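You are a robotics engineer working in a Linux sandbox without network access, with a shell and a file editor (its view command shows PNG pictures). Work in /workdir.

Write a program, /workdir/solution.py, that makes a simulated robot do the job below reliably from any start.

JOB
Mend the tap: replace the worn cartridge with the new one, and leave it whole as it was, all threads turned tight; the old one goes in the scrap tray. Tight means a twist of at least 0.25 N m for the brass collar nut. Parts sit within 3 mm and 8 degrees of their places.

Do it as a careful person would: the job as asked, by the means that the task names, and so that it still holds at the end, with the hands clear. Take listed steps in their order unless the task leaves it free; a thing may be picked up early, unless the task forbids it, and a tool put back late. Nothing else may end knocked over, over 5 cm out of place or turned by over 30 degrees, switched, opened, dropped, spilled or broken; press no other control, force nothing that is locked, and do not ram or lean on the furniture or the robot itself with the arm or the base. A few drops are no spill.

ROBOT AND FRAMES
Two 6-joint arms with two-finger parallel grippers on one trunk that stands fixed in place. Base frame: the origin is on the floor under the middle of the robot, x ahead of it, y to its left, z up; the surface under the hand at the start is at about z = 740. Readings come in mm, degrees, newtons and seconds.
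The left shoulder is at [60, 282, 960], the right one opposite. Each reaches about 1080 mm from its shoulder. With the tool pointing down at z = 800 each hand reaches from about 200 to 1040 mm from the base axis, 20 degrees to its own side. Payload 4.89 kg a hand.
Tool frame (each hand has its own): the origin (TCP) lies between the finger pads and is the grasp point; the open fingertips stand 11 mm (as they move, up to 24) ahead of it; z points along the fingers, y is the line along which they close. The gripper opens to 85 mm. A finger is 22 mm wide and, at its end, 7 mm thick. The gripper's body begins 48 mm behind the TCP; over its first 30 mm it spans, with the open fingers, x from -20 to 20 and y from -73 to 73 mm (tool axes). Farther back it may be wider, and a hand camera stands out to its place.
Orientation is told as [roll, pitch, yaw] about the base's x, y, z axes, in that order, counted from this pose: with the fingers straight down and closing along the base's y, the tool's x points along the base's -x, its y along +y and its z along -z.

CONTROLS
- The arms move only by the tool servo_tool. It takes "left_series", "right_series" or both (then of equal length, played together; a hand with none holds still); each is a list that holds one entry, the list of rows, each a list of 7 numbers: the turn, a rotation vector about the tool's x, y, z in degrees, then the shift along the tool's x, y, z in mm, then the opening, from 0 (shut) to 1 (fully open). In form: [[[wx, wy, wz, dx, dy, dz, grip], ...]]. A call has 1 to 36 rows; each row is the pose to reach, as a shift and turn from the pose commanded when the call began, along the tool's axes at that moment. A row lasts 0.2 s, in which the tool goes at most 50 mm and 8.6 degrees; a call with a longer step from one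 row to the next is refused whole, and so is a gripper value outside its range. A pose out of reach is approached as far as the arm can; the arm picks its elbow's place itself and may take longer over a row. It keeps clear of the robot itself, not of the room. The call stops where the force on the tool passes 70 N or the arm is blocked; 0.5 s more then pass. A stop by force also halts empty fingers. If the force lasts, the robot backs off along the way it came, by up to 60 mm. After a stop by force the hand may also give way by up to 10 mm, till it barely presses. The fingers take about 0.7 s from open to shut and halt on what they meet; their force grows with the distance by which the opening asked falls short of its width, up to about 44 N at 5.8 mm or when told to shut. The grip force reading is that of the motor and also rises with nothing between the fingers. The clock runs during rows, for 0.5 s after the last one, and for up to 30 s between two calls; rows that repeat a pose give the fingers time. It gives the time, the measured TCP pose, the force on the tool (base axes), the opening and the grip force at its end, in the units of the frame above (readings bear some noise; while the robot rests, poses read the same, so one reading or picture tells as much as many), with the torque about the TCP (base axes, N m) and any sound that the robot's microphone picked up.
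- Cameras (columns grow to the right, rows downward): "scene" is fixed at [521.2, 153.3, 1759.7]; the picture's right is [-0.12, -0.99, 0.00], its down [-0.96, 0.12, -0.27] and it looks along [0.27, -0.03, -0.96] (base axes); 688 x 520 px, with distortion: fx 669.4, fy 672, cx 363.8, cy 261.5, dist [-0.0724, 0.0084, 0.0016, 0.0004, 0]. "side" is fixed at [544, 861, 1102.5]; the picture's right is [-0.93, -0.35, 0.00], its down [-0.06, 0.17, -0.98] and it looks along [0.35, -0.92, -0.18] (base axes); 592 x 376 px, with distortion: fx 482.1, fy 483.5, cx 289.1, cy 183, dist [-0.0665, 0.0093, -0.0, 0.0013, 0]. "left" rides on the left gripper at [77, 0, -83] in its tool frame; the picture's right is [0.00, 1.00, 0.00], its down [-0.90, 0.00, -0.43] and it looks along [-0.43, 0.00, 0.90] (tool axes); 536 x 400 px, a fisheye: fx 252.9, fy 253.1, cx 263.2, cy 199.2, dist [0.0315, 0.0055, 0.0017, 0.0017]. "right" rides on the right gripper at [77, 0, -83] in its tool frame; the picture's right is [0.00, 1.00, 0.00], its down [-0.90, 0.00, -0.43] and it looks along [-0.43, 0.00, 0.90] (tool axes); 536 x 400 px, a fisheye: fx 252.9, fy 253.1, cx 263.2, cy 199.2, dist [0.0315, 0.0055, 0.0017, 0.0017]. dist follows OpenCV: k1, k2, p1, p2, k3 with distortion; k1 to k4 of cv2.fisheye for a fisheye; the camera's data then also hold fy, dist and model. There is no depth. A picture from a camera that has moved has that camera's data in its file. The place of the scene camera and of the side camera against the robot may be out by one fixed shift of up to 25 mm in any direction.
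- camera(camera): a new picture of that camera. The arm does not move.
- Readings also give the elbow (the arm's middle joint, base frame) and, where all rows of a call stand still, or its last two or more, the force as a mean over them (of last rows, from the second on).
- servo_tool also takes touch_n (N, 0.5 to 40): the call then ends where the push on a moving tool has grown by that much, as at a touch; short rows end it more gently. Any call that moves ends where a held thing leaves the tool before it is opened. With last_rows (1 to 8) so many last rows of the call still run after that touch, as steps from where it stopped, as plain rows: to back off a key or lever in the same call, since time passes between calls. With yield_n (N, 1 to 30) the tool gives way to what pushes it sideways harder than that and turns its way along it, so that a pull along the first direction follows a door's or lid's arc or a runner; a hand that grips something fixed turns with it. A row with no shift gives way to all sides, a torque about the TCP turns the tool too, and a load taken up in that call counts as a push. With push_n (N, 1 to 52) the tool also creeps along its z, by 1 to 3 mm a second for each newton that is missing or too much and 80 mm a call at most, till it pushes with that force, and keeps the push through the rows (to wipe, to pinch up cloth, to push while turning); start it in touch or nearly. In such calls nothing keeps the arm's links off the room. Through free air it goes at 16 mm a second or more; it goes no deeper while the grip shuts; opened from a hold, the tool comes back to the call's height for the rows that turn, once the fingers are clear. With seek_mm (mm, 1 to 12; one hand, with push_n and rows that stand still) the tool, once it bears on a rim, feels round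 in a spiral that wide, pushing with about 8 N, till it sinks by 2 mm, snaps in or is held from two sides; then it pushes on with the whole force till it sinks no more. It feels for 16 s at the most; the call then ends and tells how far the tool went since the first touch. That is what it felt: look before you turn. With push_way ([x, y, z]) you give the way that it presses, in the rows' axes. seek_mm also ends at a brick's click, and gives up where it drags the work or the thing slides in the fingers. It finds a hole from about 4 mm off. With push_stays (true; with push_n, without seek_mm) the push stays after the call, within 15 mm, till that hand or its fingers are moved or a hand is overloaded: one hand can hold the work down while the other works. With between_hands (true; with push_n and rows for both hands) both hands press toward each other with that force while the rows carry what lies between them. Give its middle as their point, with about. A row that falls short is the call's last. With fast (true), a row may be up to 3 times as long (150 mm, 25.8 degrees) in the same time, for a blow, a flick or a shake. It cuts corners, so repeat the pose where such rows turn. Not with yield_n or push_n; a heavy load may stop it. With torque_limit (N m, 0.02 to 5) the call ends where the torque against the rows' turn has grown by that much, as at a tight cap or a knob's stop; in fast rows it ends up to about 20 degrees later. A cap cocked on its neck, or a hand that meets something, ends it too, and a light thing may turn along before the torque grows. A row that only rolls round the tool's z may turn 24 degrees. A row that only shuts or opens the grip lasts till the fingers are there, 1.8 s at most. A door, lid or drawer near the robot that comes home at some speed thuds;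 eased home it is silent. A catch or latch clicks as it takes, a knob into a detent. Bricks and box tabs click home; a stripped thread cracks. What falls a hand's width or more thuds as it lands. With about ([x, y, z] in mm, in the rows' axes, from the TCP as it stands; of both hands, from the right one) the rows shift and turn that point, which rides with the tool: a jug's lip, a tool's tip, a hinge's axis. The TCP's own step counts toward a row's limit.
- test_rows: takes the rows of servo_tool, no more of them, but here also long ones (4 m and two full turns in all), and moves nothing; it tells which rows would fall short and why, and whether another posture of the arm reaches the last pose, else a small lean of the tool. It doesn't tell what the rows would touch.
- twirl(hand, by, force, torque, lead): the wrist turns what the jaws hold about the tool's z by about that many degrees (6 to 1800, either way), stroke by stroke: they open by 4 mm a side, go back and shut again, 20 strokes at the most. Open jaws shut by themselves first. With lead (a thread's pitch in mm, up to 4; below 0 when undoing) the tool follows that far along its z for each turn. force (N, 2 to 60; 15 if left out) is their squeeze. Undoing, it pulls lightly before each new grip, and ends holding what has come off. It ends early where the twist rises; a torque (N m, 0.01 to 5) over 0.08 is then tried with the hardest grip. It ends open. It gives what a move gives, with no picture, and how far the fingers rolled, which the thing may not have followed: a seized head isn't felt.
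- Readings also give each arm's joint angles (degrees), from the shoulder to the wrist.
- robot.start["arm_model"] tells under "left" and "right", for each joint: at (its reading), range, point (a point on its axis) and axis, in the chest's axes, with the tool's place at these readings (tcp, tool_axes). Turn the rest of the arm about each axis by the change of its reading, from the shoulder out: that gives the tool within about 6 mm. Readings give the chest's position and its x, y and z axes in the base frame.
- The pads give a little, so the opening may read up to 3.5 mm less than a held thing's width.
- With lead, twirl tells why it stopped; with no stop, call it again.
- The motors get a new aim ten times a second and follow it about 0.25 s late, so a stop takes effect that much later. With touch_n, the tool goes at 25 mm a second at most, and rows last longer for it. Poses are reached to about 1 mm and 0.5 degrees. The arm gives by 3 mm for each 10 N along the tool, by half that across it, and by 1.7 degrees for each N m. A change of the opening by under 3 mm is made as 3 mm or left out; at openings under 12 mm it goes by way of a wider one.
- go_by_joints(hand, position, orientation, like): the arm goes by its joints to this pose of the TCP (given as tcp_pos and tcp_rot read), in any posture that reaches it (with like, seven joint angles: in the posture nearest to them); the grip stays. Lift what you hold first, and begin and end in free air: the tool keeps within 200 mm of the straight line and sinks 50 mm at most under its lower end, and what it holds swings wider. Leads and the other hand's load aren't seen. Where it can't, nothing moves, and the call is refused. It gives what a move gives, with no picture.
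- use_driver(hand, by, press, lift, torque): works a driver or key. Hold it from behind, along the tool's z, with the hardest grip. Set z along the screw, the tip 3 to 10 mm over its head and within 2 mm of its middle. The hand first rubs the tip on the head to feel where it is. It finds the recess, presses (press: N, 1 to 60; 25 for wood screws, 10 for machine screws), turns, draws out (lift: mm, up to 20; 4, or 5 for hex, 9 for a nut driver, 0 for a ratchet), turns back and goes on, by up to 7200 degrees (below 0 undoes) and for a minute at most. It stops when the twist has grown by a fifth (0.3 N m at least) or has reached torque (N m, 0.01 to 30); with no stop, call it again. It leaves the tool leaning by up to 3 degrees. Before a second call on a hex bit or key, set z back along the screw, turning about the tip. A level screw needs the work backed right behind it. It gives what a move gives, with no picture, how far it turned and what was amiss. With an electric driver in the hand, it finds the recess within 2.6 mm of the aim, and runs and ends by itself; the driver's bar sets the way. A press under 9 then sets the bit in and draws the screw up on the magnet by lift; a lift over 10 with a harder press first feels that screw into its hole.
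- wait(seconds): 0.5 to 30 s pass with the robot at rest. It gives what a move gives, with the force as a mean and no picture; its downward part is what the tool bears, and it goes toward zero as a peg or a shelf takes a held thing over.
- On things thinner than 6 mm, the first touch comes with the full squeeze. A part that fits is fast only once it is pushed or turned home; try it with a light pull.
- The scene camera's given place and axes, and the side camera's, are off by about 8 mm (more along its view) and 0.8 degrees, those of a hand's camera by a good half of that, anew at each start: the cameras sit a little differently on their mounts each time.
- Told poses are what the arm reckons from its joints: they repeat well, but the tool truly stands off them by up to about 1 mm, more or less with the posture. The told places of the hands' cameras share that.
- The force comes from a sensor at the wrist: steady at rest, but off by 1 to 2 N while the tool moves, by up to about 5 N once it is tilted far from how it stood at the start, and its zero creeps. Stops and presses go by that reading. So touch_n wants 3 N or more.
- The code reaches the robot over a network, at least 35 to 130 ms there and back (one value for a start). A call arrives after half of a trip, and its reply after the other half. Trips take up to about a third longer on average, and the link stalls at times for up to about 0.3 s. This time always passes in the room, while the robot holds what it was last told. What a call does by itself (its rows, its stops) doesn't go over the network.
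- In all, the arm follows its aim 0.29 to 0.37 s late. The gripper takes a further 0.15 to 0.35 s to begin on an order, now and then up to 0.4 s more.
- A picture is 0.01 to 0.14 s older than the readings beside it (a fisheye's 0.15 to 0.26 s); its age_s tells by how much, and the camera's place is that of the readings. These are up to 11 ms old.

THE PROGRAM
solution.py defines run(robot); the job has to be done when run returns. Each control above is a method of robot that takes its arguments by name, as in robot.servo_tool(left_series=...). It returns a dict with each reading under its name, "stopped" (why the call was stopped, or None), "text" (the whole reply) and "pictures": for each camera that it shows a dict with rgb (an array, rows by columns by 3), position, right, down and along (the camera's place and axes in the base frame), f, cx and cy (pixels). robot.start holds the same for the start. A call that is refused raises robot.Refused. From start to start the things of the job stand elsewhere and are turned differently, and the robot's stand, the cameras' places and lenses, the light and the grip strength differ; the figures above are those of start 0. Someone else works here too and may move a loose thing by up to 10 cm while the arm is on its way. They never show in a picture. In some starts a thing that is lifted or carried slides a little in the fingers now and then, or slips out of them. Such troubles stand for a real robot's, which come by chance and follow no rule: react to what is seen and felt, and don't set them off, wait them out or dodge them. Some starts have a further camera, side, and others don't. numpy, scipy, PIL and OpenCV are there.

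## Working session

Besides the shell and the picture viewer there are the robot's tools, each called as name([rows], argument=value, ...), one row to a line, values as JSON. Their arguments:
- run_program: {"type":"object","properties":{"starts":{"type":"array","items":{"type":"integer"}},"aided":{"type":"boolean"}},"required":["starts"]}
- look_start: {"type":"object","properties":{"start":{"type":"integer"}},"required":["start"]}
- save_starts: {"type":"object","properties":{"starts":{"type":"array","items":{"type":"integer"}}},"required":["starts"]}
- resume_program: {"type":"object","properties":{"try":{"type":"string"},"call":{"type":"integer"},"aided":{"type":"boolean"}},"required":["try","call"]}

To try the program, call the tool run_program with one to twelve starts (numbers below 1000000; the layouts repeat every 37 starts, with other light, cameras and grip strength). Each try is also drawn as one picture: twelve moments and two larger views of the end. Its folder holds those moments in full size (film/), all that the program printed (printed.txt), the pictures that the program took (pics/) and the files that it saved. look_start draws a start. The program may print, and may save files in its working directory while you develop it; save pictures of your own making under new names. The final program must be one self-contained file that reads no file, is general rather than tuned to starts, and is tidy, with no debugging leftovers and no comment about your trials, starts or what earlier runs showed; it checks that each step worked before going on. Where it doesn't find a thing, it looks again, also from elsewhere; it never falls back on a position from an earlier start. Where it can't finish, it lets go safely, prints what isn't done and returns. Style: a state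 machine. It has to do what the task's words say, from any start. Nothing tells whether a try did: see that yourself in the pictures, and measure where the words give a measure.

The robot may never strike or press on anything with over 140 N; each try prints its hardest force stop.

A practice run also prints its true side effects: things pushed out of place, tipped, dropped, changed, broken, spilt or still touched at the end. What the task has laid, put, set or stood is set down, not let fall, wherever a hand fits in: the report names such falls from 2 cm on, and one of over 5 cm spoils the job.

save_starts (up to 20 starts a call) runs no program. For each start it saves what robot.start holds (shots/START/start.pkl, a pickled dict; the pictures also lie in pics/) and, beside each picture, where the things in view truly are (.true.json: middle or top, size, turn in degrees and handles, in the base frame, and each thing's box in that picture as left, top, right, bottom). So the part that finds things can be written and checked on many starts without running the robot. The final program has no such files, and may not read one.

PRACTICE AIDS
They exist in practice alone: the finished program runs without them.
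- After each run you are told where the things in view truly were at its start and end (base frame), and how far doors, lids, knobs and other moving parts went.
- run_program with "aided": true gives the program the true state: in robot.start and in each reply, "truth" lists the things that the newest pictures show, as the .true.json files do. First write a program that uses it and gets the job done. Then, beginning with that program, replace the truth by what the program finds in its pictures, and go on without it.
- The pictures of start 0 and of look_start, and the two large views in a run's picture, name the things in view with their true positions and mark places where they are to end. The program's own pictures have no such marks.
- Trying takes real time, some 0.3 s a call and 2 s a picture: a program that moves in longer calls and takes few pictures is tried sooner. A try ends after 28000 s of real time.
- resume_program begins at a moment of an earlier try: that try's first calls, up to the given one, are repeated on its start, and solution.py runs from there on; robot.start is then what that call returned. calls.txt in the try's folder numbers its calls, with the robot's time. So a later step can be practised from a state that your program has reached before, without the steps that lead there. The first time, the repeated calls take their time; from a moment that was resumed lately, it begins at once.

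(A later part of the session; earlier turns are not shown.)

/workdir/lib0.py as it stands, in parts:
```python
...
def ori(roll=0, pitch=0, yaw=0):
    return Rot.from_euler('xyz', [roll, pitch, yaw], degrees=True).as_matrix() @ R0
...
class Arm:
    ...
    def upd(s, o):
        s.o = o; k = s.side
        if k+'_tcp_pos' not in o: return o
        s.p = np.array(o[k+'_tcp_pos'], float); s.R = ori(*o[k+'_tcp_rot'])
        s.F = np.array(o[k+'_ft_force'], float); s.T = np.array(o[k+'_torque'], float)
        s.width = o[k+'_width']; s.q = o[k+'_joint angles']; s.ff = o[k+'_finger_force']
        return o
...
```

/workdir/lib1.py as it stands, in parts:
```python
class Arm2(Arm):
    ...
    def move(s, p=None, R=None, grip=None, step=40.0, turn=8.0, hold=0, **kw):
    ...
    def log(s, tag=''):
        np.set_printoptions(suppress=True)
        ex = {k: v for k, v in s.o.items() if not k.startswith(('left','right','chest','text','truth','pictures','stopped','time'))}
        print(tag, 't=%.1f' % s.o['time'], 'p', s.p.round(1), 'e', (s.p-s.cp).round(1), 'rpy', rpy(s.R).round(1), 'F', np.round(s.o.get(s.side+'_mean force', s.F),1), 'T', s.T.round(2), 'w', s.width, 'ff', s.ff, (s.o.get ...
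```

```bash
cd /workdir && cat > exp9.py <<'E'
def run(robot):
    t0=time.time()
    L = Arm2(robot, 'left', robot.start)
    for k in range(5):
        p=np.array([520.,300,1000]); 
        L.move(p+[1,1,0],ori(0.4,0,10*k+0.5)); L.cp=L.p.copy(); L.cR=L.R.copy()
        o=L.upd(robot.go_by_joints(hand='left',position=p.tolist(),orientation=[0,0,10*k],like=list(L.q))); L.cp=p.copy(); L.cR=ori(0,0,10*k); L.log('joints')
        if k==0: print(o['text'])
        L.move(p+[280,0,0]); L.log(' far'); L.move(p+[0,-280,0]); L.log(' far')
    L.move([880,82,930],ori()); L.log('r')
    for x in (886,890,894,898,902,906): L.move([x,82,926],ori()); L.log('r'); print(L.q)
    print(L.o['text'])
    print('real',time.time()-t0)
E
cat lib0.py lib1.py exp9.py > solution.py; df -h . | tail -1
```

```text
/dev/vda        252G  1.7G   80G   3% /
```

run_program(starts=[12,49,86], aided=true)

```text
start 12: the program ran to its end; ended at 47 s after 27 calls; force stops 0; side effects: none; picture: runs/011_start12/film.png
truly, at the start (base frame, mm): new cartridge middle [714.0, 40.0, 775.0], turned 1.0 degrees; chrome dome cover middle [886.0, 82.0, 844.0], turned -92.0 degrees; chrome tap lever middle [855.0, 83.0, 875.0], turned -92.0 degrees; scrap tray inside top [794.0, -200.0, 744.0], turned 178.0 degrees; scrap tray middle [794.0, -200.0, 751.0], turned 178.0 degrees
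truly, at the end (base frame, mm): new cartridge middle [714.0, 40.0, 775.0], turned 1.0 degrees; chrome dome cover middle [886.0, 82.0, 844.0], turned -92.0 degrees; chrome tap lever middle [855.0, 83.0, 875.0], turned -92.0 degrees; scrap tray inside top [794.0, -200.0, 744.0], turned 178.0 degrees; tap leaflet middle [1098.0, 110.0, 873.0], turned -95.0 degrees; scrap tray middle [794.0, -200.0, 751.0], turned 178.0 degrees
1  0.4] rpy [ 0.1  0.3 30.2] F [-0.2  0.4  0.1] T [-0.07 -0.03 -0.01] w 85.1 ff 0.0  
 far t=30.5 p [520.   20.2 999.7] e [ 0.   0.2 -0.3] rpy [ 0.1  0.  30.3] F [-0.3  1.3 -0.2] T [-0.18 -0.04 -0.01] w 85.1 ff 0.0  
joints t=33.8 p [520.2 299.8 999.5] e [ 0.2 -0.2 -0.5] rpy [ 0.   0.2 40.3] F [-0.7 -0.2  0. ] T [ 0.02 -0.1  -0.01] w 85.1 ff 0.1  
 far t=35.8 p [ 800.5  299.8 1000.2] e [ 0.5 -0.2  0.2] rpy [ 0.2  0.3 40.2] F [-0.5  0.2 -0.2] T [-0.06 -0.06 -0.02] w 85.1 ff 0.0  
 far t=38.5 p [ 519.6   19.4 1000.2] e [-0.4 -0.6  0.2] rpy [ 0.  -0.1 39.8] F [-0.3  0.7  0.8] T [-0.11 -0.04 -0.01] w 85.1 ff 0.0  
r t=41.4 p [879.8  82.2 930.2] e [-0.2  0.2  0.2] rpy [0.  0.  0.1] F [-0.6  0.6 -0.3] T [-0.1  -0.1   0.01] w 85.1 ff 0.1  
r t=42.2 p [885.   81.8 926.5] e [-1.  -0.2  0.5] rpy [ 0.  -0.1  0.2] F [-0.4  0.5 -0.1] T [-0.07 -0.06 -0.01] w 85.1 ff 0.1  
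[13.7, 67.3, 0.0, 16.3, 83.6, 90.1, 13.8]
r t=43.1 p [889.6  82.2 926.9] e [-0.4  0.2  0.9] rpy [ 0.  -0.1  0.2] F [-0.2 -0.3  0.4] T [ 0.03 -0.02 -0.01] w 85.1 ff 0.1  
[13.6, 69.5, 0.0, 11.6, 81.2, 90.0, 13.7]
r t=43.9 p [893.5  82.  926.2] e [-0.5  0.   0.2] rpy [ 0.  -0.1  0.2] F [ 0.1  0.2 -0.4] T [-0.04  0.02 -0.01] w 85.1 ff 0.1  
[13.5, 72.7, 0.0, 5.3, 78.0, 90.0, 13.7]
r t=44.9 p [896.4  82.9 925.1] e [-1.6  0.9 -0.9] rpy [-0.1 -0.3  0.2] F [-0.4  1.2 -0.5] T [-0.18 -0.06 -0.01] w 85.1 ff 0.1  
[13.4, 74.8, 0.0, 1.1, 76.3, 90.0, 13.6]
r t=45.8 p [896.3  82.8 925.2] e [-5.7  0.8 -0.8] rpy [-0.1 -0.3  0.2] F [-0.3  1.1 -0.5] T [-0.17 -0.05  0.  ] w 85.1 ff 0.1  
[13.4, 74.8, 0.0, 1.1, 76.3, 90.0, 13.6]
r t=46.8 p [898.2  83.9 925.1] e [-7.8  1.9 -0.9] rpy [-0.4 -0.5  0.2] F [-0.5  0.8 -0.1] T [-0.12 -0.08  0.  ] w 85.1 ff 0.0  
[13.2, 74.5, 0.0, 1.7, 76.9, 89.7, 13.4]
time: 46.8
left_tcp_pos: [898.2, 83.9, 925.1]
left_tcp_rot: [-0.4, -0.5, 0.2]
left_ft_force: [-0.5, 0.8, -0.1]
left_torque: [-0.12, -0.08, 0.0]
left_width: 85.1
left_finger_force: 0.0
left_joint angles: [13.2, 74.5, 0.0, 1.7, 76.9, 89.7, 13.4]
left_elbow: [457.1, 318.9, 1073.1]
right_tcp_pos: [589.9, -166.2, 1102.2]
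right_tcp_rot: [0.0, 0.0, 0.0]
right_ft_force: [0.6, 0.4, -0.3]
right_torque: [-0.04, 0.07, -0.01]
right_width: 85.1
right_finger_force: 0.1
right_joint angles: [12.4, 11.0, 0.0, 83.8, 94.8, 90.0, 12.4]
right_elbow: [138.2, -396.1, 1376.9]
left joints allow a turn about the tool's z of: [0.0, 0.0]
chest position: [-0.1, -0.1, 960.1]
chest axes: [[1.0, 0.0, 0.0], [0.0, 1.0, 0.0], [0.0, 0.0, 1.0]]
real 30.600311279296875

start 49: the program ran to its end; ended at 49 s after 27 calls; force stops 0; side effects: none; picture: runs/011_start49/film.png
truly, at the start (base frame, mm): new cartridge middle [714.0, 40.0, 775.0], turned 1.0 degrees; chrome dome cover middle [886.0, 82.0, 844.0], turned -92.0 degrees; chrome tap lever middle [855.0, 83.0, 875.0], turned -92.0 degrees; scrap tray inside top [794.0, -200.0, 744.0], turned 178.0 degrees; scrap tray middle [794.0, -200.0, 751.0], turned 178.0 degrees
truly, at the end (base frame, mm): new cartridge middle [714.0, 40.0, 775.0], turned 1.0 degrees; chrome dome cover middle [886.0, 82.0, 844.0], turned -92.0 degrees; chrome tap lever middle [855.0, 83.0, 875.0], turned -92.0 degrees; scrap tray inside top [794.0, -200.0, 744.0], turned 178.0 degrees; tap leaflet middle [1098.0, 110.0, 873.0], turned -95.0 degrees; scrap tray middle [794.0, -200.0, 751.0], turned 178.0 degrees
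99.8] e [-0.1 -0.5 -0.2] rpy [ 0.2 -0.1 29.9] F [0.  0.6 0.8] T [-0.12 -0.03  0.01] w 85.1 ff 0.0  
 far t=32.0 p [ 519.8   19.9 1000.1] e [-0.2 -0.1  0.1] rpy [ 0.1 -0.4 30. ] F [0.3 0.5 0. ] T [-0.08  0.06  0.01] w 85.1 ff 0.1  
joints t=35.2 p [520.4 299.9 999.6] e [ 0.4 -0.1 -0.4] rpy [ 0.1  0.2 40. ] F [ 0.  -0.1  0.2] T [ 0.02 -0.02  0.  ] w 85.1 ff 0.0  
 far t=37.4 p [800.  299.9 999.7] e [ 0.  -0.1 -0.3] rpy [ 0.2  0.3 40. ] F [-0.2  0.3  0.1] T [-0.07 -0.04  0.02] w 85.1 ff 0.1  
 far t=40.1 p [ 519.8   19.6 1000.1] e [-0.2 -0.4  0.1] rpy [ 0.1 -0.1 40.1] F [0.2 0.4 0. ] T [-0.06  0.04  0.02] w 85.1 ff 0.1  
r t=43.2 p [880.3  82.1 930. ] e [0.3 0.1 0. ] rpy [ 0.1 -0.1  0.1] F [-0.4  0.4  0.2] T [-0.07 -0.06  0.02] w 85.1 ff 0.2  
r t=44.2 p [885.7  82.1 926.2] e [-0.3  0.1  0.2] rpy [ 0.1 -0.1  0.1] F [-0.1 -0.1  0.5] T [-0.01 -0.01  0.02] w 85.1 ff 0.1  
[13.6, 67.3, 0.0, 16.2, 83.6, 90.1, 13.8]
r t=45.1 p [889.7  81.6 926.2] e [-0.3 -0.4  0.2] rpy [ 0.1 -0.1  0.1] F [-0.4  0.1  0.5] T [-0.02 -0.07  0.  ] w 85.1 ff 0.2  
[13.6, 69.5, 0.0, 11.8, 81.4, 90.1, 13.8]
r t=46.0 p [893.9  81.9 925.8] e [-0.1 -0.1 -0.2] rpy [ 0.1 -0.1  0.1] F [0.2 0.  0.1] T [-0.02  0.02  0.01] w 85.1 ff 0.1  
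[13.5, 72.8, 0.0, 5.2, 78.0, 90.1, 13.7]
r t=47.4 p [896.3  82.6 925.2] e [-1.7  0.6 -0.8] rpy [ 0.  -0.4  0.1] F [-0.2  0.2  0.1] T [-0.04 -0.04  0.01] w 85.1 ff 0.0  
[13.5, 74.8, 0.0, 1.1, 76.3, 90.1, 13.6]
r t=48.3 p [896.   82.7 925.5] e [-6.   0.7 -0.5] rpy [ 0.  -0.3  0.1] F [-0.2 -0.3  0.1] T [ 0.04 -0.03  0.01] w 85.1 ff 0.0  
[13.5, 74.8, 0.0, 1.1, 76.2, 90.1, 13.6]
r t=49.4 p [898.5  83.3 925.6] e [-7.5  1.3 -0.4] rpy [ 0.  -0.7  0.1] F [-0.1  0.1  0.2] T [-0.02 -0.01  0.01] w 85.1 ff 0.1  
[13.4, 74.6, 0.0, 1.6, 76.9, 90.2, 13.5]
time: 49.4
left_tcp_pos: [898.5, 83.3, 925.6]
left_tcp_rot: [0.0, -0.7, 0.1]
left_ft_force: [-0.1, 0.1, 0.2]
left_torque: [-0.02, -0.01, 0.01]
left_width: 85.1
left_finger_force: 0.1
left_joint angles: [13.4, 74.6, 0.0, 1.6, 76.9, 90.2, 13.5]
left_elbow: [456.9, 318.2, 1072.9]
right_tcp_pos: [571.7, -176.4, 1108.4]
right_tcp_rot: [0.1, 0.0, 0.0]
right_ft_force: [-0.3, -0.2, -0.7]
right_torque: [0.02, -0.05, 0.0]
right_width: 85.1
right_finger_force: 0.0
right_joint angles: [11.8, 8.1, 0.0, 86.4, 94.5, 89.9, 11.8]
right_elbow: [117.1, -401.0, 1381.0]
left joints allow a turn about the tool's z of: [0.0, 0.0]
chest position: [0.0, 0.0, 959.9]
chest axes: [[1.0, 0.0, 0.0], [0.0, 1.0, 0.0], [0.0, 0.0, 1.0]]
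real 32.67974662780762

start 86: the program ran to its end; ended at 53 s after 27 calls; force stops 0; side effects: none; picture: runs/011_start86/film.png
truly, at the start (base frame, mm): new cartridge middle [714.0, 40.0, 775.0], turned 1.0 degrees; chrome dome cover middle [886.0, 82.0, 844.0], turned -92.0 degrees; chrome tap lever middle [855.0, 83.0, 875.0], turned -92.0 degrees; scrap tray inside top [794.0, -200.0, 744.0], turned 178.0 degrees; scrap tray middle [794.0, -200.0, 751.0], turned 178.0 degrees
truly, at the end (base frame, mm): new cartridge middle [714.0, 40.0, 775.0], turned 1.0 degrees; chrome dome cover middle [886.0, 82.0, 844.0], turned -92.0 degrees; chrome tap lever middle [855.0, 83.0, 875.0], turned -92.0 degrees; scrap tray inside top [794.0, -200.0, 744.0], turned 178.0 degrees; tap leaflet middle [1098.0, 110.0, 873.0], turned -95.0 degrees; scrap tray middle [794.0, -200.0, 751.0], turned 178.0 degrees
00.1] e [ 0.2 -1.1  0.1] rpy [ 0.3  0.1 30.1] F [-0.6  0.5 -0.3] T [-0.07 -0.08 -0.01] w 85.1 ff 0.1  
 far t=35.0 p [ 520.    19.2 1000.1] e [ 0.  -0.8  0.1] rpy [ 0.2 -0.1 30.1] F [ 0.   0.4 -0.2] T [-0.05  0.   -0.01] w 85.1 ff 0.1  
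joints t=38.1 p [ 520.4  299.6 1000.1] e [ 0.4 -0.4  0.1] rpy [ 0.   0.2 40. ] F [0.3 0.2 0.1] T [-0.03  0.04  0.  ] w 85.1 ff 0.1  
 far t=41.0 p [ 799.8  300.3 1000.8] e [-0.2  0.3  0.8] rpy [ 0.  0. 40.] F [-0.2 -0.3 -0.3] T [ 0.04 -0.03 -0.01] w 85.1 ff 0.1  
 far t=43.6 p [ 519.6   20.  1000.5] e [-0.4  0.   0.5] rpy [-0.  -0.1 40.1] F [-0.1  0.8  0. ] T [-0.11 -0.02  0.  ] w 85.1 ff 0.1  
r t=46.4 p [879.6  82.2 930.4] e [-0.4  0.2  0.4] rpy [0.2 0.3 0. ] F [ 0.   0.5 -0.5] T [-0.05 -0.01 -0.01] w 85.1 ff 0.0  
r t=48.1 p [886.2  81.6 925.8] e [ 0.2 -0.4 -0.2] rpy [0.2 0.2 0.1] F [-0.2  0.3  0.4] T [-0.04 -0.03 -0.01] w 85.1 ff 0.1  
[13.7, 68.4, 0.0, 14.0, 82.2, 90.1, 13.8]
r t=48.9 p [890.4  81.6 926.5] e [ 0.4 -0.4  0.5] rpy [0.2 0.2 0.1] F [ 0.1  0.1 -0.1] T [-0.01  0.03 -0.01] w 85.1 ff 0.1  
[13.6, 71.0, 0.0, 8.6, 79.4, 90.1, 13.7]
r t=49.8 p [893.6  81.7 926. ] e [-0.4 -0.3  0. ] rpy [0.1 0.  0.1] F [-0.1 -0.2 -0.1] T [ 0.03 -0.02  0.  ] w 85.1 ff 0.0  
[13.6, 74.6, 0.0, 1.4, 75.9, 90.1, 13.6]
r t=50.8 p [896.1  82.9 926. ] e [-1.9  0.9  0. ] rpy [ 0.  -0.3  0.1] F [ 0.  -0.1  0. ] T [ 0.01  0.   -0.01] w 85.1 ff 0.1  
[13.4, 74.7, 0.0, 1.2, 76.2, 90.1, 13.5]
r t=51.6 p [896.1  82.9 926. ] e [-5.9  0.9  0. ] rpy [ 0.  -0.3  0.1] F [ 0.1  0.1 -0.4] T [-0.02  0.01  0.  ] w 85.1 ff 0.0  
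[13.4, 74.7, 0.0, 1.2, 76.2, 90.1, 13.5]
r t=52.6 p [898.4  83.3 925.1] e [-7.6  1.3 -0.9] rpy [-0.1 -0.7  0.1] F [ 0.1 -0.1 -0.5] T [0.01 0.   0.  ] w 85.1 ff 0.1  
[13.4, 74.9, 0.0, 1.2, 76.7, 90.0, 13.4]
time: 52.6
left_tcp_pos: [898.4, 83.3, 925.1]
left_tcp_rot: [-0.1, -0.7, 0.1]
left_ft_force: [0.1, -0.1, -0.5]
left_torque: [0.01, 0.0, 0.0]
left_width: 85.1
left_finger_force: 0.1
left_joint angles: [13.4, 74.9, 0.0, 1.2, 76.7, 90.0, 13.4]
left_elbow: [457.9, 318.0, 1071.1]
right_tcp_pos: [571.4, -170.0, 1071.3]
right_tcp_rot: [0.0, 0.0, 0.0]
right_ft_force: [-0.3, -0.4, 0.5]
right_torque: [0.07, -0.04, -0.01]
right_width: 85.1
right_finger_force: 0.0
right_joint angles: [12.4, 9.0, 0.0, 90.7, 99.8, 90.0, 12.4]
right_elbow: [124.1, -399.1, 1380.1]
left joints allow a turn about the tool's z of: [0.0, 0.0]
chest position: [-0.1, -0.3, 959.9]
chest axes: [[1.0, 0.0, 0.0], [0.0, 1.0, 0.0], [0.0, 0.0, 1.0]]
real 33.14384579658508
```

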